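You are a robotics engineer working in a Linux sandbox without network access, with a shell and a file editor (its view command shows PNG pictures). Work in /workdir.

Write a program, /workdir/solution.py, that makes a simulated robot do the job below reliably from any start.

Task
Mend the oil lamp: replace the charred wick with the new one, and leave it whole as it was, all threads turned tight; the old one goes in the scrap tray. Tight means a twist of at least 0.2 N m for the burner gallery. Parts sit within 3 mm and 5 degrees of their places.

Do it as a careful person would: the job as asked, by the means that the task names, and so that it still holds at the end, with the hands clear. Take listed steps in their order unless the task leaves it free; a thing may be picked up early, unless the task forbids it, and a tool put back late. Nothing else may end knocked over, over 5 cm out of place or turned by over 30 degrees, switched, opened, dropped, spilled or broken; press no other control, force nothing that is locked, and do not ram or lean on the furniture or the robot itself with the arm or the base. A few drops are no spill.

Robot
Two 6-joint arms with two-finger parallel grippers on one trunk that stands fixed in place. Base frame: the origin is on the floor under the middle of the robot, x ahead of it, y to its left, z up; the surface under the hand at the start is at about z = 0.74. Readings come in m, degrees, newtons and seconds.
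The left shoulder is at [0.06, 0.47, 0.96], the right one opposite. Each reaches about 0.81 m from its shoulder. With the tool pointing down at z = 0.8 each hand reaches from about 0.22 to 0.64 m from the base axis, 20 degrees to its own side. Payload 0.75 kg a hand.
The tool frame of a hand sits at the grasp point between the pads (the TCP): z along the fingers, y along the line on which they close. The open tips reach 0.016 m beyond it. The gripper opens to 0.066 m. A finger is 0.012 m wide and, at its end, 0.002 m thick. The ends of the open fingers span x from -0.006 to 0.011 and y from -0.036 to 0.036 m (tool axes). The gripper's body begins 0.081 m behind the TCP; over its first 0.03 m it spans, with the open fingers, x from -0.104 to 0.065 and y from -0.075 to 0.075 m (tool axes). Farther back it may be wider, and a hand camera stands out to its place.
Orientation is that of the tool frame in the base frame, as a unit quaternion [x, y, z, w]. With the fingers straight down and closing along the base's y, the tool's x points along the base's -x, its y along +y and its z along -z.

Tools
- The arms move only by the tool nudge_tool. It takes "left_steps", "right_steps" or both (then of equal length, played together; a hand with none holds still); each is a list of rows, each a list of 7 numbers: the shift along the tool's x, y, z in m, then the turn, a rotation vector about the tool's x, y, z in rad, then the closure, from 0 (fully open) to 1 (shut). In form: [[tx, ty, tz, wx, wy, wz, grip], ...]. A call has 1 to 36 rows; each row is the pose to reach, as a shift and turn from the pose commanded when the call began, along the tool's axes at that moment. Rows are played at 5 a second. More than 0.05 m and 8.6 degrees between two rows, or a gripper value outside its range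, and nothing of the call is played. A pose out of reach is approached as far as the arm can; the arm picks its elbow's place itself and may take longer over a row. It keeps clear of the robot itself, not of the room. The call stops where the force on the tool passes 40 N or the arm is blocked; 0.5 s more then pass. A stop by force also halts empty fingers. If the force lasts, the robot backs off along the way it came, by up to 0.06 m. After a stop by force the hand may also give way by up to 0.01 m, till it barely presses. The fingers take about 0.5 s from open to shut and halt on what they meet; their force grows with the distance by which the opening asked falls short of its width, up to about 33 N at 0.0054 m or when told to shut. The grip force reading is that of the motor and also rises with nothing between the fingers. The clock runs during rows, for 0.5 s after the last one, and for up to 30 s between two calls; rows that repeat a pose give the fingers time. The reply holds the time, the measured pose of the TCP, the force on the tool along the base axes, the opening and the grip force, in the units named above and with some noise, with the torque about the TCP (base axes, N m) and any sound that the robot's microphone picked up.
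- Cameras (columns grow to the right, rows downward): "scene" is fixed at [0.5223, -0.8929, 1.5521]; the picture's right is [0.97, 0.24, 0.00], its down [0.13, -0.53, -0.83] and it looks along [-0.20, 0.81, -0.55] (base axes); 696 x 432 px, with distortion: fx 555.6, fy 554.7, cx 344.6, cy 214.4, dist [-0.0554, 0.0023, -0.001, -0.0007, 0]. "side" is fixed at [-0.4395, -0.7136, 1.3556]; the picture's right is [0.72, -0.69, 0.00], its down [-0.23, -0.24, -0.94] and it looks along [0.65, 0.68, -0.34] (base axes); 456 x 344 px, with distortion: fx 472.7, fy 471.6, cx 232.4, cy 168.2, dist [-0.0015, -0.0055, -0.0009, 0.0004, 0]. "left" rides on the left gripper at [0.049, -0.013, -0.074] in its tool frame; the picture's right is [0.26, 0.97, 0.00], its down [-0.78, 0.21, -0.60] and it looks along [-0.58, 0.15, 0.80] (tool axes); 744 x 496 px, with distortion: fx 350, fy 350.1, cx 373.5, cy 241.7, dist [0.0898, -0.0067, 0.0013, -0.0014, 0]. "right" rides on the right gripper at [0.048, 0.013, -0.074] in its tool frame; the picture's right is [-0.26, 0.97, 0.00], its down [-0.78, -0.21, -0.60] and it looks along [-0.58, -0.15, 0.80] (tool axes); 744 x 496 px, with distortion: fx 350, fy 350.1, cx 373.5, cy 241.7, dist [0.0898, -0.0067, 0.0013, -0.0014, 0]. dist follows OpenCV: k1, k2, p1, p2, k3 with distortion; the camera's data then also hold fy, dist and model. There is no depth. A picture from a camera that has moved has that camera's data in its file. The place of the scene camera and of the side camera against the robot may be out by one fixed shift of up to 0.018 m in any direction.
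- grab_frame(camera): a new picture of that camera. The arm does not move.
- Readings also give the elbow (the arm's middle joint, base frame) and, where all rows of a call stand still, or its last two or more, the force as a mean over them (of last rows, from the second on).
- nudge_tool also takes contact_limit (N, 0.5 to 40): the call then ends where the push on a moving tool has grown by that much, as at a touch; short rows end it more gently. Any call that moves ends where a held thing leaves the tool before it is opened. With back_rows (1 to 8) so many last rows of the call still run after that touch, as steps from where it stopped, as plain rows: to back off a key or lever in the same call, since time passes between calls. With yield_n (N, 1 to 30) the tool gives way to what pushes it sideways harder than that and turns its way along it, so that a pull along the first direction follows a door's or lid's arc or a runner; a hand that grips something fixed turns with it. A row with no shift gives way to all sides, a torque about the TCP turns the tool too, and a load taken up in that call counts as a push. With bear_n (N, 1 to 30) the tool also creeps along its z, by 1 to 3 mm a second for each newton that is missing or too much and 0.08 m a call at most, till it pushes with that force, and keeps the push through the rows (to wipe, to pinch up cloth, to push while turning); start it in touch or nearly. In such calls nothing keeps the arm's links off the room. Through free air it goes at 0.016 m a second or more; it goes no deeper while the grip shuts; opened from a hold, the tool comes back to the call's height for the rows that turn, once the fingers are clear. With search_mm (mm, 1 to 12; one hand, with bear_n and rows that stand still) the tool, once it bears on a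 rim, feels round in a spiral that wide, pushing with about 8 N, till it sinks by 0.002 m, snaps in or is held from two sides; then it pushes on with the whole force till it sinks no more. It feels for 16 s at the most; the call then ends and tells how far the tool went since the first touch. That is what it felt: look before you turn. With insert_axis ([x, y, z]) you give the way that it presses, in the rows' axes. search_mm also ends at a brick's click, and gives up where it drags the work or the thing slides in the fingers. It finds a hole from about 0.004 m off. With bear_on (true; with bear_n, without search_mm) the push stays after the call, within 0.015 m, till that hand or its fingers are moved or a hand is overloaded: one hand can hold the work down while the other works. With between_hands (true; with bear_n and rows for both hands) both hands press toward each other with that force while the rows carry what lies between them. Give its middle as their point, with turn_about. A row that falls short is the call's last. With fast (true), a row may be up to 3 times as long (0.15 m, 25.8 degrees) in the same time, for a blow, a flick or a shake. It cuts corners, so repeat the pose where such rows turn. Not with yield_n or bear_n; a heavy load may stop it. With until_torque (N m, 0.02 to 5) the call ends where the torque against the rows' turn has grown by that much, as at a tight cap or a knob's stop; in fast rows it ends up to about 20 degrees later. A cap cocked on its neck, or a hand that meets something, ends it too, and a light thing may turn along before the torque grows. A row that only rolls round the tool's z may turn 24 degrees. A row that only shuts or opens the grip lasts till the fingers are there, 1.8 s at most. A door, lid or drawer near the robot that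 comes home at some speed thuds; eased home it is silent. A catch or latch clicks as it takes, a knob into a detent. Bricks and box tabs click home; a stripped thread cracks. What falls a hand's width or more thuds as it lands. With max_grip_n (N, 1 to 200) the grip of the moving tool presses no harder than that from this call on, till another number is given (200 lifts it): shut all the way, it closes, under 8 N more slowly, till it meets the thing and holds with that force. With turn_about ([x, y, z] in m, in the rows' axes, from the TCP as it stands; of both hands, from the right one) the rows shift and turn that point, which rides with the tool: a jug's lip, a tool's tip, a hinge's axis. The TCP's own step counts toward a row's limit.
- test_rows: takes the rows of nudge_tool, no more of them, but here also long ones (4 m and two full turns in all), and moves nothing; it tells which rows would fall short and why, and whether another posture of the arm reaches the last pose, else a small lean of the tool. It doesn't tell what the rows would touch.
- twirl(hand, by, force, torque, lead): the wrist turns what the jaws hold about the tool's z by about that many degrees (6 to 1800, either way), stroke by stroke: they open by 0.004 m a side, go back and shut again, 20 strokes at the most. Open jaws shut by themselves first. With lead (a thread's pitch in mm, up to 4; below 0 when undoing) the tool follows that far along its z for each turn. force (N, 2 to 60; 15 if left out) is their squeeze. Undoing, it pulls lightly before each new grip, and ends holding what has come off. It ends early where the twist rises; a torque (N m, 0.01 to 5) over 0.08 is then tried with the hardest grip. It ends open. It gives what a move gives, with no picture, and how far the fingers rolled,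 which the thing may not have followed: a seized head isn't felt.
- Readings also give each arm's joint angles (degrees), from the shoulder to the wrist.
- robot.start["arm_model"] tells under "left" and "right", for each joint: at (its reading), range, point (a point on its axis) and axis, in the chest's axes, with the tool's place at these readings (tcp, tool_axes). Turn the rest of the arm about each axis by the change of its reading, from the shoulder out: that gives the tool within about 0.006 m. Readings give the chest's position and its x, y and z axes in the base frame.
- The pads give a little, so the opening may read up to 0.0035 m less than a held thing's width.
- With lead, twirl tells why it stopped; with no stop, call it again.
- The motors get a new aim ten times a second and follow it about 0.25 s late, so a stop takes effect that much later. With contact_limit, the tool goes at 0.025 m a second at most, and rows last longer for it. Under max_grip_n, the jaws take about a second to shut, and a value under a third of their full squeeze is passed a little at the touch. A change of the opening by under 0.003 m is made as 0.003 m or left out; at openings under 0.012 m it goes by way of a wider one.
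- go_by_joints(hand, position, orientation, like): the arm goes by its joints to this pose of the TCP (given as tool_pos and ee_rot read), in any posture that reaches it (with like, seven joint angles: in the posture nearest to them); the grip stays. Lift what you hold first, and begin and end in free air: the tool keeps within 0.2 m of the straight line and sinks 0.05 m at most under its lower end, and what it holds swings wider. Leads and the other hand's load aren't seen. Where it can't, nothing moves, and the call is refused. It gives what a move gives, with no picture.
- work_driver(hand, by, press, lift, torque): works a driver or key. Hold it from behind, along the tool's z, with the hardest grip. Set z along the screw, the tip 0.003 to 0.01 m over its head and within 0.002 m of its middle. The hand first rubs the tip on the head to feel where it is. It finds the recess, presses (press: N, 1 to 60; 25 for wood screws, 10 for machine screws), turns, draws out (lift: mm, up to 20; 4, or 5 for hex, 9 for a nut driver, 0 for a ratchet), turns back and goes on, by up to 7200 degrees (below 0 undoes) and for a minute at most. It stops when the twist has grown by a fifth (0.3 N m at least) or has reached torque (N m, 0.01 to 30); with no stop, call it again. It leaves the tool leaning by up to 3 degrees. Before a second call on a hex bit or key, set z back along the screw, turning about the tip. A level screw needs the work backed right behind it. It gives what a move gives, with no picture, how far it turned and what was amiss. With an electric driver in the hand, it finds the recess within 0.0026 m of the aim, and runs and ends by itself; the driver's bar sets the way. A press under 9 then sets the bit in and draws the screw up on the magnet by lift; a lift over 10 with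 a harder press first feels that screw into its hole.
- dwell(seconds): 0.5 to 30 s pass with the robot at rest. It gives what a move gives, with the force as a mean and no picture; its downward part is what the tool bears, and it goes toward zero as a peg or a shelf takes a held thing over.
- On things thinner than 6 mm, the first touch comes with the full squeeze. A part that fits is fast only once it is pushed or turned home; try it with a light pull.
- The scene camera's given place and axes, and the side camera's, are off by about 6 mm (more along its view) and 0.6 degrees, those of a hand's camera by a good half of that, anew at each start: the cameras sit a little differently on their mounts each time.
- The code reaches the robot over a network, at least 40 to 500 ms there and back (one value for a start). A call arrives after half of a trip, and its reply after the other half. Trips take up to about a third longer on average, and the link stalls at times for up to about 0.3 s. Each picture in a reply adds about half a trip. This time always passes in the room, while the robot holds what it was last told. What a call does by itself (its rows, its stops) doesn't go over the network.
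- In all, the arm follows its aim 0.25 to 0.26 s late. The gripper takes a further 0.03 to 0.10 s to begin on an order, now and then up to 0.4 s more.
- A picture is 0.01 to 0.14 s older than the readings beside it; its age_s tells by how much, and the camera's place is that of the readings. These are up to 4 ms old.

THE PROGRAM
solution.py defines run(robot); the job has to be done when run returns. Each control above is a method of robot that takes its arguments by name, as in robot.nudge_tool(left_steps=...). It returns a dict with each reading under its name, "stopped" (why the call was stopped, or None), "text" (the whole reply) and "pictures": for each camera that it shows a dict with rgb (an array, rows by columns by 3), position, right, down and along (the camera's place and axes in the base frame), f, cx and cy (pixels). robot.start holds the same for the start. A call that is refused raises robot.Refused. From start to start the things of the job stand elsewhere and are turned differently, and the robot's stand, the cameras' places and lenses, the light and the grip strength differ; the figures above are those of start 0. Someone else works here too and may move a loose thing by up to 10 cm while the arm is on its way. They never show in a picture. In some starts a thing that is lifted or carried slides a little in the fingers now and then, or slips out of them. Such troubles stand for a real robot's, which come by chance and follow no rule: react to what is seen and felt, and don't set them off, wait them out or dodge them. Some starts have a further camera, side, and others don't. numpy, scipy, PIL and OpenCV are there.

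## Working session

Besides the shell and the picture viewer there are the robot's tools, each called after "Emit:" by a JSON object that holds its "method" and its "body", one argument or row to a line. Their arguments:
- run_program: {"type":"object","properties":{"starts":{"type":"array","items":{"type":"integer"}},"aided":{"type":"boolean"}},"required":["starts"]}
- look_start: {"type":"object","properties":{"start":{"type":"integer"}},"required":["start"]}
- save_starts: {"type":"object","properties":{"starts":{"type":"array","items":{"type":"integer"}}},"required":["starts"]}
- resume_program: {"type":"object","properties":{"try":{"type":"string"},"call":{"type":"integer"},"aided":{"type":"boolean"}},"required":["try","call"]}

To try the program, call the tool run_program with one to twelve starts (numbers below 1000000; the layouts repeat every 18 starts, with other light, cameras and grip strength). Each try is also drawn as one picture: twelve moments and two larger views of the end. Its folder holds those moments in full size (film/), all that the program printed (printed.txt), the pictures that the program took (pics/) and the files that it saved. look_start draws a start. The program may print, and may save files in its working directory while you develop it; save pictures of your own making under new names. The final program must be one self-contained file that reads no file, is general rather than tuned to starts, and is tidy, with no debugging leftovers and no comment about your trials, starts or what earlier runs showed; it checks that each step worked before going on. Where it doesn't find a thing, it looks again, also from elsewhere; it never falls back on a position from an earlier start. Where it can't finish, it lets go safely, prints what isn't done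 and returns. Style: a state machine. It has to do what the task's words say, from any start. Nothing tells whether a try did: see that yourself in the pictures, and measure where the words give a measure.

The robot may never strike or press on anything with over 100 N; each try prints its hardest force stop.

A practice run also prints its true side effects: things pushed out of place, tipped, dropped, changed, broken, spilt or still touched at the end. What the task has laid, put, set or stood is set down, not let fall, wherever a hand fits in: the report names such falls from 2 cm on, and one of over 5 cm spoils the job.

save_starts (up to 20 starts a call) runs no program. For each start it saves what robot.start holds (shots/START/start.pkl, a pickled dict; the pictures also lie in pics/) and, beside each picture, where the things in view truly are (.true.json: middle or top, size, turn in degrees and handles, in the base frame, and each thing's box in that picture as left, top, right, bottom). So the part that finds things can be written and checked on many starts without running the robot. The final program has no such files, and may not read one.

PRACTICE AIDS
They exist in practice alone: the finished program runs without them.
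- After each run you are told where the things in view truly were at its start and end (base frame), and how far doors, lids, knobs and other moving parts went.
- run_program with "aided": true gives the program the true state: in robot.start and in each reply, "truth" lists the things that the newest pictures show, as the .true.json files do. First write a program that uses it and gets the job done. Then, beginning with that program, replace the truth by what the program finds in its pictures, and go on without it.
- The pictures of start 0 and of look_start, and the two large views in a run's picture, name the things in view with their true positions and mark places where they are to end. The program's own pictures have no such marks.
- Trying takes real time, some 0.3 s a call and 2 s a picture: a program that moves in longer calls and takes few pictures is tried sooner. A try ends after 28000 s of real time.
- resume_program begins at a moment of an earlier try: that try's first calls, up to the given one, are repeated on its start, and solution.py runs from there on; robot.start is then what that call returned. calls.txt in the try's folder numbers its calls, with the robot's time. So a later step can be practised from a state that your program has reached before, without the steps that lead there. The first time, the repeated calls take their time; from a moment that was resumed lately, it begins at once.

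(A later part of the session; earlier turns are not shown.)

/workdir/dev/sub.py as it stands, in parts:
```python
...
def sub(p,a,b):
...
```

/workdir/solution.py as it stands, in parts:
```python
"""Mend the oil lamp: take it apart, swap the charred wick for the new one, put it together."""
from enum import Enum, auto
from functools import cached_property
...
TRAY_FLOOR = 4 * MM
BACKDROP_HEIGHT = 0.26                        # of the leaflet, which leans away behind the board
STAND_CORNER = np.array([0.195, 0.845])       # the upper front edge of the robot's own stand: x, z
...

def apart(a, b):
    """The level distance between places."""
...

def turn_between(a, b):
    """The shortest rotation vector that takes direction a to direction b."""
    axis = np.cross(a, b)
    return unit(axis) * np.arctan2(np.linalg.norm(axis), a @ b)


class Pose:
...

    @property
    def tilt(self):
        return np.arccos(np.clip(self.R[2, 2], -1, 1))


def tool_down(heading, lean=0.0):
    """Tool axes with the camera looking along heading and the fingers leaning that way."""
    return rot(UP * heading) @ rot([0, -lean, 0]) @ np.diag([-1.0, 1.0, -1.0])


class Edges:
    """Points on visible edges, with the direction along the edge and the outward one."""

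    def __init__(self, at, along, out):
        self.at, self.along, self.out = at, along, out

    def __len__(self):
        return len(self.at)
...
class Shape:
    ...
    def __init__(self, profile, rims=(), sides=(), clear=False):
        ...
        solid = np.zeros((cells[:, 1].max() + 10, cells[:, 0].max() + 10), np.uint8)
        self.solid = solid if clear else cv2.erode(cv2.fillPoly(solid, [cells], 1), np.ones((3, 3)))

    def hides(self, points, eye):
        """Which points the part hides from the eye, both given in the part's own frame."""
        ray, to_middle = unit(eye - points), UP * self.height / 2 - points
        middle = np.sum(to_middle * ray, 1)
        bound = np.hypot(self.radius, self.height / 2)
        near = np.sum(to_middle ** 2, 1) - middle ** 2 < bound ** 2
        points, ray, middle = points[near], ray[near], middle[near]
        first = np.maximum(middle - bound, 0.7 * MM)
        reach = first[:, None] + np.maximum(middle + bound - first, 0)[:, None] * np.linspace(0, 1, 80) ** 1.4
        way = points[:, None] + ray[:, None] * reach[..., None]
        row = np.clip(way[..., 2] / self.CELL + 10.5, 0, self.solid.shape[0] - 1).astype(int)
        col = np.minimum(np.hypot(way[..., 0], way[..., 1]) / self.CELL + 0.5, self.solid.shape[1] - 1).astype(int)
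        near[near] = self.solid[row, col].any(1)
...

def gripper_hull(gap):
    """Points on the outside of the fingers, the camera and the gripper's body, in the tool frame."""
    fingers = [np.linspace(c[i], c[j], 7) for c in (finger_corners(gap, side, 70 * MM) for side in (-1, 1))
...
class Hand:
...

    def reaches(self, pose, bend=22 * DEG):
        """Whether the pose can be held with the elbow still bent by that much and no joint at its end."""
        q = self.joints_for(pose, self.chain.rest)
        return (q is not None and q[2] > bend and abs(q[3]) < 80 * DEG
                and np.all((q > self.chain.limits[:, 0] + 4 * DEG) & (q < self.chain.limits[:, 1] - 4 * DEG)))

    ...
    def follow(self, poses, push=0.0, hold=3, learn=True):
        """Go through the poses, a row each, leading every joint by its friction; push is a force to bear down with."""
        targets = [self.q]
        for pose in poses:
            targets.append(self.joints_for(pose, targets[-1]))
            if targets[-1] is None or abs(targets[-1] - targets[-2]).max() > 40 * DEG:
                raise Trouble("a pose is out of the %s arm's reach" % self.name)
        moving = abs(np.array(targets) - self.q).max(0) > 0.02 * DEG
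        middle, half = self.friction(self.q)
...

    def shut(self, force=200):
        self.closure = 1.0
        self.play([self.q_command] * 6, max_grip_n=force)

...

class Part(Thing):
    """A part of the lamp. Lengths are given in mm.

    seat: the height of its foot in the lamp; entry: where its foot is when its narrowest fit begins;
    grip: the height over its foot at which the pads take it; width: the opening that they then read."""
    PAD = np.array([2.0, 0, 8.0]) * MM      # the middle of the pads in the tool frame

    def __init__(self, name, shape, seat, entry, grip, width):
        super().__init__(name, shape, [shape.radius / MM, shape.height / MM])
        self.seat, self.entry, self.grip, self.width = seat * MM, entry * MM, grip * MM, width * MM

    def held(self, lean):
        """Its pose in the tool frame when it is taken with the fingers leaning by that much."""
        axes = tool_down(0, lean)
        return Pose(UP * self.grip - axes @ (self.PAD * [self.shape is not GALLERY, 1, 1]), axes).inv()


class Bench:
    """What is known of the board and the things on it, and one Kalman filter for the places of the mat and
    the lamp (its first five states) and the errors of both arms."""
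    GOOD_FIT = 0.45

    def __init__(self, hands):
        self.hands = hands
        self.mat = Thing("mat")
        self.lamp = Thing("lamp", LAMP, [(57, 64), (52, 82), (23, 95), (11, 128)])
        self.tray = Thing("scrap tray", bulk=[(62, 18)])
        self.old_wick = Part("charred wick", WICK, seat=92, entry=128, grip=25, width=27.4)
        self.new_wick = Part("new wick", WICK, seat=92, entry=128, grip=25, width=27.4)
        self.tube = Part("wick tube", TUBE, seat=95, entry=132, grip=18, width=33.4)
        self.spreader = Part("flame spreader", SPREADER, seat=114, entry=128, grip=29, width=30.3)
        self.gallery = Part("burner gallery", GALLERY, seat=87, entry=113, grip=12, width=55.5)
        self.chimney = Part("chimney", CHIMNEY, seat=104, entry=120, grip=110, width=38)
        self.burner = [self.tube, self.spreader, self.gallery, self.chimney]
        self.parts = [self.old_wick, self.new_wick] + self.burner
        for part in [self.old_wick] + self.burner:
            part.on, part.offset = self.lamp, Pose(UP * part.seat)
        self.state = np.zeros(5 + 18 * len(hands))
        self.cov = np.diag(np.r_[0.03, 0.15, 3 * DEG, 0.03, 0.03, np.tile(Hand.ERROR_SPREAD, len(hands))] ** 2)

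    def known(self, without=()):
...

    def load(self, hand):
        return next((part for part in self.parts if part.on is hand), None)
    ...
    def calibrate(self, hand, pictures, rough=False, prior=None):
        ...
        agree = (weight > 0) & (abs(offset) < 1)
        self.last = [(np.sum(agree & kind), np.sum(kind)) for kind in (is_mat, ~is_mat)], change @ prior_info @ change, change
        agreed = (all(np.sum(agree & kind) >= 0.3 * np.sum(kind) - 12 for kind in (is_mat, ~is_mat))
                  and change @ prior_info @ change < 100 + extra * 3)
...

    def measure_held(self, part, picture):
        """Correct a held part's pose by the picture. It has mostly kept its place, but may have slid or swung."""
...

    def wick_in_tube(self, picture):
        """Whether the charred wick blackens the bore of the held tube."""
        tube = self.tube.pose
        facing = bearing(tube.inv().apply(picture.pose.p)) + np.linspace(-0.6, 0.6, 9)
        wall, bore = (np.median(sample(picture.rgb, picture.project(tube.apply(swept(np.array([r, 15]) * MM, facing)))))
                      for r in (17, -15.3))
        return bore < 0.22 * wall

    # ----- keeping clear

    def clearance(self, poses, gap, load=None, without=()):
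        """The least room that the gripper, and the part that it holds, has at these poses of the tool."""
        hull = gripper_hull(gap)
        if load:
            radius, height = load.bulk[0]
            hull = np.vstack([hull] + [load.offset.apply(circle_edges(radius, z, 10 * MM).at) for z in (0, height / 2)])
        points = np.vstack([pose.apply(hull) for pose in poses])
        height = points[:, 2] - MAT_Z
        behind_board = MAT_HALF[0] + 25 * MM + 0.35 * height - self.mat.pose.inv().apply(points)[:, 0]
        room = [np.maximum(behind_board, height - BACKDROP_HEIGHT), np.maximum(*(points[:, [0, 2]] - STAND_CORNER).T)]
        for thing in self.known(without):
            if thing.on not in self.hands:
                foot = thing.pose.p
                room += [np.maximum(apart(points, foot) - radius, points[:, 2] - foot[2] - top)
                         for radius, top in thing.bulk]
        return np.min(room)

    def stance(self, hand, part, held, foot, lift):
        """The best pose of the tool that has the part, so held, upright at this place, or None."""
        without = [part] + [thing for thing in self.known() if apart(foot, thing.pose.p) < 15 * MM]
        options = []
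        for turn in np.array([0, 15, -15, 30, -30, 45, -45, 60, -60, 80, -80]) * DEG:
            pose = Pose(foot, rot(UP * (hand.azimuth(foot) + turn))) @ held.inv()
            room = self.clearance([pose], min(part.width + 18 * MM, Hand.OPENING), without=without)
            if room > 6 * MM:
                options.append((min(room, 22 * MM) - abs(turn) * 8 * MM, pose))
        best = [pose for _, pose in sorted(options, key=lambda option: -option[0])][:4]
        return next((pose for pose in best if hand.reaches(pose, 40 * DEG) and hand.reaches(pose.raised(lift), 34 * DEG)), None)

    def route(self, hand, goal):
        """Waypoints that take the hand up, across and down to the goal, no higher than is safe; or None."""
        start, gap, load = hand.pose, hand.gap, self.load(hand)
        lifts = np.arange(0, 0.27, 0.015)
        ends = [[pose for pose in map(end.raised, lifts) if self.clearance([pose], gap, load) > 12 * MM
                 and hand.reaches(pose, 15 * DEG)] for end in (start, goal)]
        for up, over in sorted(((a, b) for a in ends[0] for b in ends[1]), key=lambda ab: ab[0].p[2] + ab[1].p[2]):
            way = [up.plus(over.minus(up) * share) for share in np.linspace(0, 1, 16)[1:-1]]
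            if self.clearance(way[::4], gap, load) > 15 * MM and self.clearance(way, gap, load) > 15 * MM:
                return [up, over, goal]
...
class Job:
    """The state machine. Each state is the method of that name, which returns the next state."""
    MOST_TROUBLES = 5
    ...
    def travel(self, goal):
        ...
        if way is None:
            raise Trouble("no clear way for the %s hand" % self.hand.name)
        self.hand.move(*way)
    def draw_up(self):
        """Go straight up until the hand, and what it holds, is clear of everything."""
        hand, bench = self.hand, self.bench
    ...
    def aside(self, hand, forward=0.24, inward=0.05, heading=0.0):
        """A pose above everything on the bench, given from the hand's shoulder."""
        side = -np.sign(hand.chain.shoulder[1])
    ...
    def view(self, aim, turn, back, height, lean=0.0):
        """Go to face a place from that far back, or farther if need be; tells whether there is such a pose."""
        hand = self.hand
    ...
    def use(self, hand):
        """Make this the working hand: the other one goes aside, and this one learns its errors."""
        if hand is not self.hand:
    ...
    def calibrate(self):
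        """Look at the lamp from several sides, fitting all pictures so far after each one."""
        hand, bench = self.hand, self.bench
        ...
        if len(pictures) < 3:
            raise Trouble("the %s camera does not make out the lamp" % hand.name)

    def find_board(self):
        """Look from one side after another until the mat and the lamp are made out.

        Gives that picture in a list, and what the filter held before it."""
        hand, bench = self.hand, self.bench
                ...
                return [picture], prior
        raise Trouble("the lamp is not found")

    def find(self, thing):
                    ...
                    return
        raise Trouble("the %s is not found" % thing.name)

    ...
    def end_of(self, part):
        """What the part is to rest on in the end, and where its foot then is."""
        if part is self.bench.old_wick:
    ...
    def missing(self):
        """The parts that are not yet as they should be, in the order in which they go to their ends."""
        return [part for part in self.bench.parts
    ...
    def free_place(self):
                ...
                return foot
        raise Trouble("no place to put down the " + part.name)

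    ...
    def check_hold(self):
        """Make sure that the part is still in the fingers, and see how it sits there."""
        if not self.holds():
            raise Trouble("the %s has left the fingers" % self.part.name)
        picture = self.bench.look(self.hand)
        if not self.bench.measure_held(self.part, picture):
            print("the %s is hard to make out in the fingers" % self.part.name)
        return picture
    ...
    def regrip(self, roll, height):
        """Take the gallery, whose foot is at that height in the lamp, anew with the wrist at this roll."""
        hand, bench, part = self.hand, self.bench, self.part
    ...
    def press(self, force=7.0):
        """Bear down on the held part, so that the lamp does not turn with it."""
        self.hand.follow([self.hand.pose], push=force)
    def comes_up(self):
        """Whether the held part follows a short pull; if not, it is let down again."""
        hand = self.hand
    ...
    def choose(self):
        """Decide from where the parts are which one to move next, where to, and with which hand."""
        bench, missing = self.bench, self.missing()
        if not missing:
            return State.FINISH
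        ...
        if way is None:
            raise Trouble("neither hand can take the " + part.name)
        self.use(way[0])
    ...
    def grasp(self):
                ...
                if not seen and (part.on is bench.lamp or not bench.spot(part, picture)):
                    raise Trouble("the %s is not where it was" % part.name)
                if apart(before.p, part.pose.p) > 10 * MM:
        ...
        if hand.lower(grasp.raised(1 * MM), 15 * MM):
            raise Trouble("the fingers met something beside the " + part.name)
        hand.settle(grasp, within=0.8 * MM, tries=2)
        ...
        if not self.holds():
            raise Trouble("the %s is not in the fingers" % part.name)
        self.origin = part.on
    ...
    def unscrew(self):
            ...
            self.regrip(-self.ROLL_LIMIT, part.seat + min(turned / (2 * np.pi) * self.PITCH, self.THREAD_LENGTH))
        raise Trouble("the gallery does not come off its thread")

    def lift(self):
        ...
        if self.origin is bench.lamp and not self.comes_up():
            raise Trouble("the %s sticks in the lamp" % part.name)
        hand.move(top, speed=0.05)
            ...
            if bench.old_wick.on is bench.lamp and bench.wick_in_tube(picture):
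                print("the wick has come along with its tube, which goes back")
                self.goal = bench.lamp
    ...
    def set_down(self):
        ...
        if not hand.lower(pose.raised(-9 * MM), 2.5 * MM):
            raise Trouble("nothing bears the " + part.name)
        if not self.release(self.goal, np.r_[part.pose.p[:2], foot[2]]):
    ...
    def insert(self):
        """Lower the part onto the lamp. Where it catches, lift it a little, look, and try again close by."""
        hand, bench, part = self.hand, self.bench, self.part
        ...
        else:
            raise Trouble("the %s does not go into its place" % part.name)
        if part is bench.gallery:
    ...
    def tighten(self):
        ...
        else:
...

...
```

```bash
cd /workdir && cp -r src old/src_v2 && cat > build.sh <<'E'
#!/bin/bash
cd /workdir
cat src/*.py "$@" > solution.py
if [ $# -gt 0 ]; then
  sed -i 's/^        agreed = (all(np.sum/        self.last = [(np.sum(agree \& kind), np.sum(kind)) for kind in (is_mat, ~is_mat)], change @ prior_info @ change, change\n&/' solution.py
fi
python3 -m py_compile solution.py && rm -rf __pycache__
E
python3 - <<'E'
exec(open('dev/sub.py').read())
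sub(D,"        self.last = [(np.sum(agree & kind), np.sum(kind)) for kind in (is_mat, ~is_mat)], change @ prior_info @ change, change\n","")
# ---- geometry
sub(A,'from enum import Enum, auto','from collections import Counter\nfrom enum import Enum, auto')
sub(A,'''def apart(a, b):''','''def wrapped(angle):
    return (angle + np.pi) % (2 * np.pi) - np.pi


def apart(a, b):''')
sub(A,'''def turn_between(a, b):
    """The shortest rotation vector that takes direction a to direction b."""
    axis = np.cross(a, b)
    return unit(axis) * np.arctan2(np.linalg.norm(axis), a @ b)
''','''def tilted(heading, tilt):
    """The axes of a part that faces along heading, with its top tilted that way."""
    return rot(UP * heading) @ rot([0, tilt, 0])
''')
sub(A,'''        return np.arccos(np.clip(self.R[2, 2], -1, 1))
''','''        return np.arccos(np.clip(self.R[2, 2], -1, 1))

    @property
    def upright(self):
        return self.tilt < 5 * DEG

    @property
    def heading(self):
        return bearing(self.R[:, 1]) - np.pi / 2

    def facing(self, heading):
        """The pose of a turned part when it is spun about its own axis to face along heading."""
        tilt = np.arctan2(self.R[:, 2] @ ahead(heading), self.R[2, 2])
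        return Pose(self.p, tilted(heading, 0.0 if self.upright else tilt))
''')
sub(A,"    return rot(UP * heading) @ rot([0, -lean, 0]) @ np.diag([-1.0, 1.0, -1.0])","    return tilted(heading, -lean) @ np.diag([-1.0, 1.0, -1.0])")
sub(A,'''np.ones((3, 3)))

    def hides''','''np.ones((3, 3)))
        self.lying = min(np.arange(60, 120, 0.2) * DEG,
                         key=lambda tilt: self.foot_height(tilt) + self.height / 2 * np.cos(tilt))

    def foot_height(self, tilt):
        """How far the middle of its foot is above its lowest point."""
        return np.max(self.profile @ [abs(np.sin(tilt)), -np.cos(tilt)])

    def resting(self, place, heading=0.0, tilt=0.0):
        """Its pose when it touches a level surface, so tilted, with its middle over this place."""
        return Pose(place + UP * self.foot_height(tilt) - ahead(heading) * np.sin(tilt) * self.height / 2,
                    tilted(heading, tilt))

    def hides''')
s=open(A).read(); i=s.index('\ndef gripper_hull')
s=s[:i].rstrip('\n')+'''


def box_points(*spans):
    return lattice(*(np.linspace(a, b, int(abs(b - a) / step) + 2) for (a, b), step in zip(spans, (20, 20, 60)))) * MM


GRIPPER_BODY = np.vstack([box_points((-30, 30), (-75, 75), (-81, -111)),        # the fingers' rail
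                          box_points((45, 72), (-30, 30), (-64, -95)),          # the camera
                          box_points((-110, -55), (-28, 28), (-100, -145)),     # the bracket opposite
                          box_points((-40, 39), (-39, 40), (-140, -240))])      # the wrist


def gripper_hull(gap):
    """Points on the outside of the fingers and of the rest of the gripper, in the tool frame."""
    fingers = [np.linspace(c[i], c[j], 7) for c in (finger_corners(gap, side, 70 * MM) for side in (-1, 1))
               for i, j in ((1, 0), (3, 4))]
    carriages = lattice([-25, 0, 25], gap / 2 / MM + np.array([0, 17, 35]), [-52]) * MM
    return np.vstack(fingers + [carriages, carriages * [1, -1, 1], GRIPPER_BODY])
'''
open(A,'w').write(s)
# ---- arm
sub(C,'''    @property
    def heading(self):
        return bearing(-self.pose.R[:, 0])

''','')
sub(C,'''    def reaches(self, pose, bend=22 * DEG):
        """Whether the pose can be held with the elbow still bent by that much and no joint at its end."""
        q = self.joints_for(pose, self.chain.rest)
        return (q is not None and q[2] > bend and abs(q[3]) < 80 * DEG
''','''    def joints_along(self, poses, q):
        """The joint angles that lead on from q through the poses, or None if the arm cannot follow them."""
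        way = [q]
        for pose in poses:
            way.append(self.joints_for(pose, way[-1]))
            if way[-1] is None or abs(way[-1] - way[-2]).max() > 40 * DEG:
                return None
        return way

    def reaches(self, pose, bend=22 * DEG):
        """Whether the pose can be held with the elbow still bent by that much and no joint at its end."""
        q = self.joints_for(pose, self.chain.rest)
        return (q is not None and q[2] > bend and abs(q[3]) < 80 * DEG and q[4] > 15 * DEG
''')
sub(C,'''        targets = [self.q]
        for pose in poses:
            targets.append(self.joints_for(pose, targets[-1]))
            if targets[-1] is None or abs(targets[-1] - targets[-2]).max() > 40 * DEG:
                raise Trouble("a pose is out of the %s arm's reach" % self.name)
''','''        targets = self.joints_along(poses, self.q)
        if targets is None:
            raise Trouble("a pose is out of the %s arm's reach" % self.name)
''')
sub(C,'''    def shut(self, force=200):
        self.closure = 1.0
        self.play([self.q_command] * 6, max_grip_n=force)''','''    def shut(self):
        self.closure = 1.0
        self.play([self.q_command] * 6)''')
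# ---- bench
s=open(D).read()
i,j=s.index('class Part(Thing)'),s.index('class Bench')
s=s[:i]+'''class Part(Thing):
    """A part of the lamp. Lengths are given in mm, angles in degrees.

    seat: the height of its foot in the lamp; entry: where its foot is when its narrowest fit begins;
    grip: the height over its foot at which the pads take it; width: the opening that they then read;
    steady: the tilt from which it rocks back onto its foot; lamp_lean, mat_lean: how far the fingers
    may lean while they hold it upright in the lamp and on the mat."""
    PAD = np.array([2.0, 0, 8.0]) * MM      # the middle of the pads in the tool frame

    def __init__(self, name, shape, seat, entry, grip, width, steady=32, lamp_lean=36, mat_lean=45):
        super().__init__(name, shape, [shape.radius / MM, shape.height / MM])
        self.seat, self.entry, self.grip, self.width = seat * MM, entry * MM, grip * MM, width * MM
        self.steady, self.lamp_lean, self.mat_lean = steady * DEG, lamp_lean * DEG, mat_lean * DEG
        self.hull = np.vstack([circle_edges(shape.radius, z, 10 * MM).at for z in np.linspace(0, shape.height, 3)])

    @property
    def top(self):
        return self.pose.p[2] + self.shape.foot_height(np.pi - self.pose.tilt)

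    def held(self, lean):
        """Its pose in the tool frame when the fingers lean by that much against its axis.

        Upside down it is taken by its foot. The gallery's axis has to be the wrist's."""
        axes, grip = tool_down(0, lean), self.grip if abs(lean) < 120 * DEG else 4 * MM
        return Pose(UP * grip - axes @ (self.PAD * [self.shape is not GALLERY, 1, 1]), axes).inv()

    @staticmethod
    def lean(held):
        return np.arctan2(held.R[2, 0], -held.R[2, 2])

    def opening(self, held):
        """How wide the fingers open to take it so."""
        width = self.width if abs(self.lean(held)) < 40 * DEG else max(self.width, 2 * self.shape.radius - 6 * MM)
        return min(width + 18 * MM, Hand.OPENING)

    def landing(self, held):
        """The tilt at which it is let go when so held: near enough to upright if that can be, else on its side."""
        left = max(abs(self.lean(held)) - self.mat_lean, 0)
        return np.sign(self.lean(held)) * (left if left < self.steady else max(left, self.shape.lying))


'''+s[j:]
s=s.replace('''    GOOD_FIT = 0.45
''','''    GOOD_FIT = 0.45
    TURNS = np.array([0, 15, -15, 30, -30, 45, -45, 60, -60, 75, -75, 90, -90, 110, -110]) * DEG
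''')
s=s.replace("grip=29, width=30.3)","grip=29, width=30.3, steady=6)").replace("grip=12, width=55.5)","grip=12, width=55.5, lamp_lean=0)").replace("grip=110, width=38)","grip=110, width=38, steady=6, mat_lean=62)")
s=s.replace('''    def load(self, hand):''','''    def at_lamp(self, place):
        return apart(place, self.lamp.pose.p) < 30 * MM

    def seated(self, part):
        """Whether the part sits upright in its place in the lamp, or the gallery anywhere on its thread."""
        height = part.pose.p[2] - MAT_Z - part.seat
        return (apart(part.pose.p, self.lamp.pose.p) < 5 * MM and part.pose.upright
                and height < 3 * MM + THREAD_LENGTH * (part is self.gallery))

    def load(self, hand):''')
s=s.replace('''    def wick_in_tube(self, picture):
        """Whether the charred wick blackens the bore of the held tube."""''','''    def wick_in_tube(self, picture, height):
        """Whether the charred wick blackens the bore of the held tube at this height."""''')
s=s.replace('''tube.apply(swept(np.array([r, 15]) * MM, facing)))))
                      for r in (17, -15.3))''','''tube.apply(swept(spot, facing)))))
                      for spot in ([17 * MM, 15 * MM], [-15.3 * MM, height]))''')
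i=s.index('    # ----- keeping clear')
s=s[:i]+'''    # ----- keeping clear

    def clearance(self, poses, gap, load=None, without=()):
        """The least room that the gripper, and the part that it holds, has at these poses of the tool."""
        hull = gripper_hull(gap)
        over_floor = np.where(hull[:, 2] > -30 * MM, 1.5 * MM, 9 * MM)
        if load:
            hull, over_floor = np.vstack([hull, load.offset.apply(load.hull)]), np.r_[over_floor, [9 * MM] * len(load.hull)]
        points = np.array([pose.apply(hull) for pose in poses])
        if np.any(points[..., 2] - self.floor(points, 15 * MM) < over_floor):
            return 0.0
        height = points[..., 2] - MAT_Z
        behind_board = MAT_HALF[0] + 25 * MM + 0.35 * height - self.mat.pose.inv().apply(points)[..., 0]
        room = [np.maximum(behind_board, height - BACKDROP_HEIGHT), np.max(points[..., ::2] - STAND_CORNER, -1)]
        for thing in self.known(without):
            if thing.on not in self.hands:
                own = thing.pose.inv().apply(points)
                room += [np.maximum(apart(own, 0) - radius, abs(own[..., 2] - top / 2) - top / 2)
                         for radius, top in thing.bulk]
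        return np.min(room)

    def floor(self, places, margin):
        """The height of the board at places that are within the margin of its mat, else that of the table."""
        return np.where(on_mat(self.mat.pose, places, -margin), MAT_Z, TABLE_Z)

    def rise(self, part, foot):
        """How far a part has to go straight up from this place before it can be carried."""
        if not self.at_lamp(foot):
            return 60 * MM
        top = max([MAT_Z + LAMP.height] + [other.top for other in self.stack() if other is not part])
        return max(top - foot[2], 0) + 15 * MM

    def stance(self, hand, part, held, poses, strained):
        """The best pose of the tool that has the part, so held, in one of these poses; or None.

        A strained one may have less room round it and the arm nearer to full stretch."""
        least, bend = (3 * MM, 24 * DEG) if strained else (6 * MM, 40 * DEG)
        foot, options = poses[0].p, []
        without = [part] + [thing for thing in self.known() if apart(foot, thing.pose.p) < 30 * MM]
        for pose in poses:
            tool, turn = pose @ held.inv(), abs(wrapped(pose.heading - hand.azimuth(foot)))
            room = self.clearance([tool], part.opening(held), without=without)
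            if room > least and turn < 140 * DEG:
                options.append((min(room, 22 * MM) - turn * 8 * MM, tool))
        return next((tool for _, tool in sorted(options, key=lambda option: -option[0]) if hand.reaches(tool, bend)
                     and hand.reaches(tool.raised(self.rise(part, foot)), bend - 6 * DEG)), None)

    def to_take(self, hand, part, pose, lean, strained=False):
        """The stance that takes the part from this pose; across one that is tilted the fingers close level."""
        axis = pose.R[:, 2]
        headings = bearing(axis) + np.array([0, np.pi]) if np.sin(pose.tilt) > 0.087 else hand.azimuth(pose.p) + self.TURNS
        return self.stance(hand, part, part.held(lean), [pose.facing(heading) for heading in headings], strained)

    def to_put(self, hand, part, held, place, strained=False):
        """The stance that puts the part, so held, down at this place."""
        poses = [part.shape.resting(place, heading, part.landing(held)) for heading in hand.azimuth(place) + self.TURNS]
        return self.stance(hand, part, held, poses, strained)

    def route(self, hand, goal):
        """Waypoints that take the hand up, across and down to the goal, no higher than is safe; or None.

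        Where it cannot go straight across, it goes by way of a place above the board."""
        gap, load = hand.gap, self.load(hand)

        def free(pose):
            return self.clearance([pose], gap, load) > 10 * MM and hand.reaches(pose, 15 * DEG)

        def open_between(a, b):
            way = [a.plus(b.minus(a) * share) for share in np.linspace(0, 1, 21)[1:]]
            return (self.clearance(way[2:-1:4], gap, load) > 14 * MM and self.clearance(way[1:-2], gap, load) > 14 * MM
                    and hand.joints_along(way, hand.joints_for(a, hand.chain.rest)))

        ups, overs = (list(filter(free, map(end.raised, np.arange(0, 0.27, 0.015)))) for end in (hand.pose, goal))
        for up, over in sorted(((a, b) for a in ups for b in overs), key=lambda ab: ab[0].p[2] + ab[1].p[2]):
            if open_between(up, over):
                return [up, over, goal]
        places = self.mat.pose.apply(lattice([-0.12, -0.05, 0.02], np.arange(-0.2, 0.21, 0.1), [0.22, 0.3]))
        for place in sorted(places, key=lambda p: np.linalg.norm(p - hand.pose.p) + np.linalg.norm(p - goal.p)):
            via = Pose(place, tool_down(hand.azimuth(place)))
            up = free(via) and next((pose for pose in ups[::2] if open_between(pose, via)), None)
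            over = up and next((pose for pose in overs[::2] if open_between(via, pose)), None)
            if over:
                return [up, via, over, goal]
        return None
'''
open(D,'w').write(s)
sub(A,"BACKDROP_HEIGHT = 0.26 ","THREAD_LENGTH, PITCH = 4 * MM, 2 * MM         # of the burner gallery\nBACKDROP_HEIGHT = 0.26 ")
E
cat > src/e_job.py <<'E'


# ---------------------------------------------------------------- the job

class State(Enum):
    SURVEY = auto()
    CHOOSE = auto()
    SEARCH = auto()
    GRASP = auto()
    UNSCREW = auto()
    LOOSEN = auto()
    LIFT = auto()
    SET_DOWN = auto()
    INSERT = auto()
    TIGHTEN = auto()
    RECOVER = auto()
    FINISH = auto()


class Job:
    """The state machine. Each state is the method of that name, which returns the next state."""
    MOST_STEPS, MOST_REPEATS = 200, 4       # states in all; times that the same trouble may come
    LEANS = np.outer([0, 10, 20, 28, 36, 45, 53, 62, 75, 90, 135, 150], [1, -1]).ravel()[1:] * DEG
    ROLL_LIMIT = 140 * DEG
    TIGHT = 0.36                            # N m as read at the wrist

    def __init__(self, robot):
        self.robot = robot
        self.hands = [Hand(robot, "left"), Hand(robot, "right")]
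        self.bench = Bench(self.hands)
        self.hand, self.calibrated = self.hands[0], []
        self.part = self.origin = self.goal = None      # what is being moved, what it rested on, what it is to rest on
        self.lean = 0.0
        self.threaded = self.tight = True

    def run(self):
        state, troubles = State.SURVEY, Counter()
        for _ in range(self.MOST_STEPS):
            try:
                state = getattr(self, state.name.lower())()
            except (Trouble, self.robot.Refused) as trouble:
                print("%s: %s" % (state.name.lower(), trouble))
                troubles[str(trouble)] += 1
                state = State.RECOVER if troubles[str(trouble)] < self.MOST_REPEATS else State.FINISH
            if state is State.FINISH:
                break
        self.finish()

    # ----- getting about

    def travel(self, goal):
        way = self.bench.route(self.hand, goal)
        if way is None:
            raise Trouble("no clear way for the %s hand" % self.hand.name)
        self.hand.move(*way)

    def draw_up(self):
        """Go straight up until the hand, and what it holds, is clear of everything."""
        hand, bench = self.hand, self.bench
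        poses = [hand.pose.raised(lift) for lift in np.arange(0.03, 0.2, 0.01)]
        poses = [pose for pose in poses if hand.reaches(pose, 15 * DEG)] or [hand.pose]
        hand.move(next((pose for pose in poses if bench.clearance([pose], hand.gap, bench.load(hand)) > 15 * MM),
                       poses[-1]), speed=0.04, learn=False)

    def aside(self, hand, forward=0.24, inward=0.05, heading=0.0):
        """A pose above everything on the bench, given from the hand's shoulder."""
        side = -np.sign(hand.chain.shoulder[1])
        return Pose(hand.chain.shoulder * [1, 1, 0] + [forward, side * inward, MAT_Z + 0.32], tool_down(side * heading))

    def view(self, aim, turn, back, height, lean=0.0):
        """Go to face a place from that far back, or farther if need be; tells whether there is such a pose."""
        hand = self.hand
        heading = hand.azimuth(aim) + turn
        for extra in lattice(np.arange(0, 0.3, 0.05), [0, 0.06]):
            place = aim * [1, 1, 0] - (back + extra[0]) * ahead(heading - turn / 2) + UP * (MAT_Z + height + extra[1])
            pose = Pose(place, tool_down(heading, lean))
            if self.bench.clearance([pose], hand.gap, self.bench.load(hand)) > 25 * MM and hand.reaches(pose):
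                way = self.bench.route(hand, pose)
                if way:
                    hand.move(*way)
                    return True
        return False

    def use(self, hand):
        """Make this the working hand: the other one goes aside, and this one learns its errors."""
        if hand is not self.hand:
            self.travel(self.aside(self.hand))
            self.hand = hand
        if hand not in self.calibrated:
            self.calibrate()
            self.calibrated.append(hand)

    def calibrate(self):
        """Look at the lamp from several sides, fitting all pictures so far after each one."""
        hand, bench = self.hand, self.bench
        pictures, prior = self.find_board()
        for turn, back, height, lean in ((-25, 0.15, 0.22, 0), (25, 0.14, 0.14, 12), (-50, 0.1, 0.2, 0), (0, 0.1, 0.3, 0)):
            if self.view(bench.lamp.pose.p, turn * DEG, back, height, lean * DEG):
                picture = hand.snapshot()
                if not self.calibrated:
                    bench.centre_mat(pictures + [picture])
                if bench.calibrate(hand, pictures + [picture], True, prior):
                    pictures.append(picture)
        if len(pictures) < 3:
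            raise Trouble("the %s camera does not make out the lamp" % hand.name)

    def find_board(self):
        """Look from one side after another until the mat and the lamp are made out.

        Gives that picture in a list, and what the filter held before it."""
        hand, bench = self.hand, self.bench
        for forward, inward, heading in ((0.24, 0.17, 60), (0.22, 0.3, 35), (0.2, 0.1, 35), (0.22, 0.36, 75), (0.2, 0.25, 5)):
            hand.move(self.aside(hand, forward, inward, heading * DEG))
            picture = hand.snapshot()
            if not self.calibrated:
                mat = find_mat([picture])
                lamp = mat and find_lamp(picture, mat)
                if not lamp:
                    continue
                bench.adopt(np.r_[mat.p[:2], 0, lamp.p[:2], bench.state[5:]])
            prior = bench.state, bench.cov
            if bench.calibrate(hand, [picture], rough=True):
                return [picture], prior
        raise Trouble("the lamp is not found")

    def find(self, thing):
        """Look for a thing where it last was, then all over the board, from one side after another."""
        bench = self.bench
        aims = list(bench.mat.pose.apply(lattice([0], [-0.15, 0, -0.3, 0.15, 0.3], [0])))
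        if thing.offset:
            aims = [thing.pose.p] + sorted(aims, key=lambda aim: apart(aim, thing.pose.p))
        for turn in (0, 40, -40):
            for aim in aims:
                if (self.view(aim, turn * DEG, 0.04, 0.29 if thing is bench.chimney else 0.21)
                        and bench.spot(thing, bench.look(self.hand))):
                    return
        raise Trouble("the %s is not found" % thing.name)

    # ----- planning

    def end_of(self, part):
        """What the part is to rest on in the end, and where its foot then is."""
        if part is self.bench.old_wick:
            return self.bench.tray, self.bench.tray.pose.p + UP * TRAY_FLOOR
        return self.bench.lamp, self.bench.lamp.pose.p + UP * part.seat

    def missing(self):
        """The parts that are not yet as they should be, in the order in which they go to their ends."""
        bench = self.bench
        return [part for part in bench.parts if part.on is not self.end_of(part)[0]
                or part.on is bench.lamp and not bench.seated(part) or part is bench.gallery and not self.tight]

    def way_to_carry(self, part, pose, to_end, strained=False):
        """The hand and the lean of its fingers that take the part from this pose, and to its end if asked; or None."""
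        bench = self.bench
        most = part.lamp_lean if to_end or bench.at_lamp(pose.p) and pose.upright else max(pose.tilt, 45 * DEG)
        ways = [(hand, lean) for lean in self.LEANS if pose.tilt - 50 * DEG < abs(lean) < most + DEG for hand in self.hands]
        for hand, lean in sorted(ways, key=lambda way: abs(way[1]) + 9 * DEG * (way[0] is not self.hand)):
            if bench.to_take(hand, part, pose, lean, strained) and (
                    not to_end or bench.to_put(hand, part, part.held(lean), self.end_of(part)[1], strained)):
                return hand, lean
        return None

    def free_place(self):
        """A place on the mat for the held part, out of the way, from which it can be taken on."""
        hand, bench, part = self.hand, self.bench, self.part
        places = bench.mat.pose.apply(lattice(*(np.arange(-half + 0.035, half - 0.035, 0.015) for half in MAT_HALF), [0]))
        lying = abs(part.landing(part.offset)) > part.steady
        reach = np.hypot(part.shape.radius, part.shape.height / 2) if lying else part.shape.radius
        if part is bench.old_wick:
            cost = np.max([apart(places, either.chain.shoulder) for either in self.hands], 0)
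        else:
            wanted = [0.05, 0.11, 0] if part is bench.chimney and not lying else [-0.04, 0.17, 0]
            cost = apart(places, bench.lamp.pose.p + np.array(wanted) * [1, np.sign(hand.chain.shoulder[1]), 1])
        for other in bench.known([part]):
            distance, tall = apart(places, other.pose.p), max(other.bulk[:, 1].max(), part.shape.height) > 60 * MM
            cost += 2 * np.maximum((120 if tall or other is bench.tray else 80) * MM - distance, 0)
            cost[distance < other.bulk[0, 0] + reach + 15 * MM] = np.inf
        for place in [places[i] for i in np.argsort(cost)[:200] if cost[i] < np.inf]:
            tool = bench.to_put(hand, part, part.offset, place)
            way = tool and self.way_to_carry(part, tool @ part.offset if lying else Pose(place), not lying)
            if way and abs(part.landing(part.held(way[1]))) < part.steady:
                return place
        raise Trouble("no place to put down the " + part.name)

    # ----- handling

    def holds(self):
        return self.hand.closure == 1 and self.hand.gap > 12 * MM

    def check_hold(self):
        """Make sure that the part is still in the fingers, and see how it sits there."""
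        if not self.holds():
            raise Trouble("the %s has left the fingers" % self.part.name)
        picture = self.bench.look(self.hand)
        if not self.bench.measure_held(self.part, picture):
            print("the %s is hard to make out in the fingers" % self.part.name)
        return picture

    def take_hold(self):
        """Shut the fingers on the part, which they centre between them."""
        hand, part = self.hand, self.part
        pose = part.pose.facing(hand.pose.heading)
        hand.shut()
        if not self.holds() or pose.upright and abs(hand.gap - part.width) > 3.5 * MM:
            raise Trouble("the %s is not in the fingers" % part.name)
        part.put(hand, pose)
        part.offset.p[1] = 0

    def above(self, tool):
        """The tool's pose raised till the fingertips are clear of the part and of what it sits among."""
        among = self.bench.stack() if self.part.on is self.bench.lamp else [self.part]
        return tool.raised(max(part.top for part in among) + 30 * MM - tool.p[2])

    def release(self, on, pose):
        """Let go of the part, which is to have this pose, draw back and see that it has; gives the next state."""
        hand, part = self.hand, self.part
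        hand.relax()
        hand.open(max(hand.gap + 14 * MM, part.opening(hand.pose.inv() @ pose) - 4 * MM))
        part.put(on, pose)
        hand.move(self.above(hand.pose), speed=0.05)
        hand.open()
        seen = self.bench.measure(part, self.bench.look(hand), (1.5, 1.5, 1.5 if on is self.bench.lamp else 0.3))
        return State.CHOOSE if seen else State.SEARCH

    def regrip(self, roll, height):
        """Take the gallery, whose foot is at that height in the lamp, anew with the wrist at this roll."""
        hand, bench, part = self.hand, self.bench, self.part
        hand.relax()
        hand.open()
        part.on, part.offset = bench.lamp, Pose(UP * height)
        hand.twist(roll - hand.roll)
        bench.doubt_lamp(1.5 * MM)
        bench.look(hand)
        hand.settle(part.pose.facing(hand.pose.heading) @ part.held(0).inv(), within=0.7 * MM)
        self.take_hold()

    def press(self, force=7.0):
        """Bear down on the held part, so that the lamp does not turn with it."""
        self.hand.follow([self.hand.pose], push=force)

    def comes_up(self):
        """Whether the held part follows a short pull; if not, it is let down again."""
        hand = self.hand
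        hand.relax()
        start = hand.pose
        for pull in (4 * MM, 7 * MM):
            hand.move(start.raised(pull), speed=0.02, learn=False)
            if hand.wrench[2] < -6.5:
                break
            if hand.pose.p[2] - start.p[2] > 2.5 * MM:
                return True
        hand.move(start, speed=0.02, learn=False)
        self.bench.doubt_lamp(2 * MM)
        return False

    # ----- the states

    def survey(self):
        self.hands[1].move(self.aside(self.hands[1]))
        self.use(self.hands[0])
        picture = self.bench.look(self.hand)
        for thing in (self.bench.tray, self.bench.new_wick):
            if not self.bench.spot(thing, picture):
                self.find(thing)
        return State.CHOOSE

    def choose(self):
        """Decide from where the parts are which one to move next, where to, and with which hand.

        What has fallen over is stood up first; what sits in the lamp above the next part due is put aside."""
        bench, missing = self.bench, self.missing()
        if not missing:
            return State.FINISH
        fallen = [part for part in missing if part.on is bench.mat and not part.pose.upright]
        in_the_way = [part for part in bench.stack() if bench.parts.index(part) > bench.parts.index(missing[0])]
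        self.part = part = (fallen or in_the_way or missing[:1])[-1]
        ends = [False] if fallen or in_the_way else [True, False]
        for strained, to_end in [(strained, to_end) for strained in (False, True) for to_end in ends]:
            way = self.way_to_carry(part, part.pose, to_end, strained)
            if way:
                self.use(way[0])
                self.goal, self.lean = self.end_of(part)[0] if to_end else bench.mat, way[1]
                return State.GRASP
        raise Trouble("neither hand can take the " + part.name)

    def search(self):
        """Look for the part. Until it is found it rests on nothing, and the hand keeps clear of its last place."""
        self.part.on, self.part.offset = None, self.part.pose
        self.find(self.part)
        return State.CHOOSE

    def grasp(self):
        hand, bench, part = self.hand, self.bench, self.part
        for approach in range(2):
            grasp = bench.to_take(hand, part, part.pose, self.lean) or bench.to_take(hand, part, part.pose, self.lean, True)
            if grasp is None:
                return State.CHOOSE
            if approach == 0:
                self.travel(self.above(grasp))
                before, picture = part.pose, bench.look(hand)
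                if not bench.check(part, picture):
                    raise Trouble("the %s is not where it was" % part.name)
                if apart(before.p, part.pose.p) > 10 * MM or before.R[:, 2] @ part.pose.R[:, 2] < np.cos(10 * DEG):
                    return State.CHOOSE
        hand.open(part.opening(part.held(self.lean)))
        hand.move(self.above(grasp), speed=0.05)
        hand.settle(self.above(grasp), within=0.8 * MM)
        if hand.lower(grasp.raised(1 * MM), 15 * MM):
            raise Trouble("the fingers met something beside the " + part.name)
        hand.settle(grasp, within=0.8 * MM, tries=2)
        self.origin, seated = part.on, bench.seated(part)
        self.take_hold()
        if part is bench.gallery and seated:
            return State.TIGHTEN if self.goal is bench.lamp else State.UNSCREW if self.threaded else State.LIFT
        return State.LOOSEN if part is bench.tube and seated and bench.old_wick.on is bench.lamp else State.LIFT

    def unscrew(self):
        hand, part = self.hand, self.part
        needed, turned = 2 * np.pi * THREAD_LENGTH / PITCH + 110 * DEG, 0.0
        self.tight = False
        for _ in range(8):
            self.press()
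            if turned == 0:
                for step in (5 * DEG, 10 * DEG, 10 * DEG):
                    hand.twist(step)
                    turned += step
            stroke = min(self.ROLL_LIMIT - hand.roll, max(needed - turned, self.ROLL_LIMIT))
            hand.twist(stroke)
            turned += stroke
            if turned > needed - 10 * DEG and self.comes_up():
                self.threaded = False
                part.put(hand, self.bench.lamp.pose.raised(part.seat + THREAD_LENGTH + 4 * MM).facing(hand.pose.heading))
                return State.LIFT
            self.regrip(-self.ROLL_LIMIT, part.seat + min(turned / (2 * np.pi) * PITCH, THREAD_LENGTH))
        raise Trouble("the gallery does not come off its thread")

    def loosen(self):
        """Draw the tube up a little. If the wick clings in it, circle so that the centre tube pushes it off."""
        hand, bench = self.hand, self.bench
        hand.relax()
        start = hand.pose
        for radius in np.array([2.5, 3, 3.5, 3.5, 4, 4]) * MM:
            hand.move(start.raised(18 * MM), speed=0.03)
            if not bench.wick_in_tube(self.check_hold(), 26 * MM):
                return State.LIFT
            low = start.raised(8 * MM)
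            hand.move(low, *(low.shifted(radius * ahead(angle)) for angle in np.arange(9) * np.pi / 4), low,
                      speed=0.02, learn=False)
            bench.doubt_lamp(1 * MM)
        hand.lower(start.raised(-3 * MM), 3 * MM)
        raise Trouble("the wick clings in its tube")

    def lift(self):
        hand, bench, part = self.hand, self.bench, self.part
        from_lamp = self.origin is bench.lamp
        top = hand.pose.raised(bench.rise(part, part.pose.p) if from_lamp else 15 * MM)
        if from_lamp and not self.comes_up():
            raise Trouble("the %s sticks in the lamp" % part.name)
        hand.move(top, speed=0.05)
        bench.doubt_lamp(1 * MM)
        if part is bench.gallery and from_lamp:
            hand.twist(-hand.roll)
        picture = self.check_hold()
        if part is bench.tube and from_lamp and bench.old_wick.on is bench.lamp and bench.wick_in_tube(picture, 12 * MM):
            print("the wick has come along with its tube, which goes back")
            self.goal = bench.lamp
        return State.INSERT if self.goal is bench.lamp else State.SET_DOWN

    def set_down(self):
        hand, bench, part = self.hand, self.bench, self.part
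        place = self.free_place() if self.goal is bench.mat else self.end_of(part)[1]
        for approach in range(2):
            pose = bench.to_put(hand, part, part.offset, place) or bench.to_put(hand, part, part.offset, place, True)
            if pose is None:
                self.goal = bench.mat
                return State.SET_DOWN
            if approach == 0:
                self.travel(pose.raised(25 * MM))
                picture = self.check_hold()
                if self.goal is bench.tray and not bench.tray_surrounds(place, picture):
                    self.find(bench.tray)
                    return State.SET_DOWN
        hand.move(pose.raised(5 * MM), speed=0.05)
        if not hand.lower(pose.raised(-9 * MM), 2.5 * MM):
            raise Trouble("nothing bears the " + part.name)
        lying = abs(part.landing(part.offset)) > part.steady
        return self.release(self.goal, part.pose if lying else Pose(np.r_[part.pose.p[:2], place[2]]).facing(pose.heading))

    def insert(self):
        """Lower the part onto the lamp. Where it catches, lift it a little, look, and try again close by."""
        hand, bench, part = self.hand, self.bench, self.part
        guide = {bench.tube: bench.stack()[:1], bench.gallery: [bench.tube]}.get(part, [bench.lamp])[0]
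        seat, rest = self.end_of(part)[1], part.seat + THREAD_LENGTH * (part is bench.gallery)
        pose = bench.to_put(hand, part, part.offset, seat) or bench.to_put(hand, part, part.offset, seat, True)
        if pose is None or abs(part.lean(part.offset)) > part.lamp_lean + 5 * DEG:
            self.goal = bench.mat
            return State.SET_DOWN

        def holding_at(height, shift=0.0):
            centre = (guide if height > part.entry - 6 * MM else bench.lamp).pose.p
            return Pose(np.r_[centre[:2], MAT_Z + height] + shift).facing(pose.heading) @ part.offset.inv()

        self.travel(holding_at(part.seat + bench.rise(part, seat)))
        self.check_hold()
        if hand.lower(holding_at(part.entry + 4 * MM), 10 * MM):
            hand.move(hand.pose.raised(4 * MM), speed=0.03, learn=False)
        for attempt in range(12):
            self.check_hold()
            height = part.pose.p[2] - MAT_Z
            shift = 0.5 * MM * np.sqrt(max(attempt - 1, 0)) * ahead(2.4 * attempt)
            hand.settle(holding_at(height, shift), part.offset.p, tries=6 if height > part.entry else 2)
            caught = (height > part.entry - 3 * MM and hand.lower(hand.pose.raised(part.entry - 4 * MM - height), 4.5 * MM)
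                      or hand.lower(holding_at(rest + 3 * MM), 7 * MM) or hand.lower(holding_at(rest - 8 * MM), 3 * MM))
            bench.doubt_lamp(0.7 * MM)
            if caught:
                self.check_hold()
                if part.pose.p[2] - MAT_Z < rest + 2 * MM:
                    break
            hand.move(hand.pose.raised(4 * MM), speed=0.03, learn=False)
        else:
            raise Trouble("the %s does not go into its place" % part.name)
        if part is bench.gallery:
            return State.TIGHTEN
        return self.release(bench.lamp, bench.lamp.pose.raised(part.seat).facing(pose.heading))

    def tighten(self):
        hand, bench, part = self.hand, self.bench, self.part
        self.threaded, turned = True, 0.0
        for _ in range(8):
            self.press(4.0)
            before = hand.roll
            ran = hand.twist(-self.ROLL_LIMIT - hand.roll, until_torque=0.15)
            turned += before - hand.roll
            if not ran:
                self.press()
                while hand.wrench[5] < self.TIGHT and hand.roll > -self.ROLL_LIMIT - 25 * DEG:
                    hand.twist(-2 * DEG)
                if hand.wrench[5] >= self.TIGHT:
                    self.tight = True
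                    break
            self.regrip(self.ROLL_LIMIT, part.seat + max(THREAD_LENGTH - turned / (2 * np.pi) * PITCH, 0))
        else:
            raise Trouble("the gallery does not get tight")
        hand.relax()
        hand.open()
        hand.twist(-hand.roll)
        bench.doubt_lamp(1.5 * MM)
        return self.release(bench.lamp, bench.lamp.pose.raised(part.seat).facing(hand.pose.heading))

    def recover(self):
        """Get the hand clear. A part that is still held is put down unless it is seated; any other is looked for."""
        hand, bench, part = self.hand, self.bench, self.part
        if part is None:
            return State.SURVEY
        if part.on is hand:
            if self.holds() and not bench.seated(part):
                self.draw_up()
                self.goal = bench.mat
                return State.SET_DOWN
            below = bench.lamp.pose.raised(part.seat) if bench.at_lamp(part.pose.p) else Pose(np.r_[part.pose.p[:2], MAT_Z])
            part.on, part.offset = None, below
        hand.relax()
        hand.open(max(hand.gap, part.width + 14 * MM))
        self.draw_up()
        hand.open()
        return State.SEARCH

    def finish(self):
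        """Put down what is still held, take the hand away and tell what is not done."""
        bench = self.bench
        try:
            if self.part and self.recover() is State.SET_DOWN:
                self.set_down()
            self.travel(self.aside(self.hand))
        except (Trouble, self.robot.Refused) as trouble:
            print("finish: %s" % trouble)
        for part in self.missing() if bench.tray.offset else bench.parts[:2]:
            loose = part is bench.gallery and part.on is bench.lamp
            print("not done: the %s is not %s" % (part.name, "tight" if loose else "in its place"))


def run(robot):
    Job(robot).run()
E
python3 - <<'E'
exec(open('/workdir/dev/sub.py').read())
sub(D,'''    def measure_held(self''','''    def check(self, part, picture):
        """Measure a part that is about to be taken, wherever the picture shows it; tells whether it does."""
        if not part.pose.upright:
            return self.measure(part, picture, (3, 3, 2), 2) or self.spot(part, picture)
        if part.on is self.lamp:
            return self.measure(part, picture, (1, 1, 0.5))
        return self.measure(part, picture, (3, 3, 0.3)) or self.spot(part, picture)

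    def measure_held(self''')
E
./build.sh dev/hook.py; cat dev/plan2.py | head -40
```

```text
__name__='x'
exec(open('/workdir/dev/plan.py').read())
for s in range(18):
    j,b=job_for(s); out=[]; t=time.time()
    for p in b.burner[::-1]:
        w=j.way_to_carry(p,p.pose.p); out.append(w and w[0].name[0]+str(round(w[1]/DEG)))
        j.part=p; p.on=j.hand; p.offset=p.held(w[1]); f=j.free_place(); p.put(b.mat,Pose(f)); out.append(((f-b.lamp.pose.p)[:2]*1e3).round().astype(int).tolist())
    for p in [b.old_wick,b.new_wick]+b.burner:
        w=j.way_to_carry(p,p.pose.p,j.end_of(p)[1]); out.append(w and w[0].name[0]+str(round(w[1]/DEG))); j.hand=w[0] if w else j.hand; p.put(*[j.end_of(p)[0],Pose(j.end_of(p)[1])])
    print(s,*out,'%.1f'%(time.time()-t))
```

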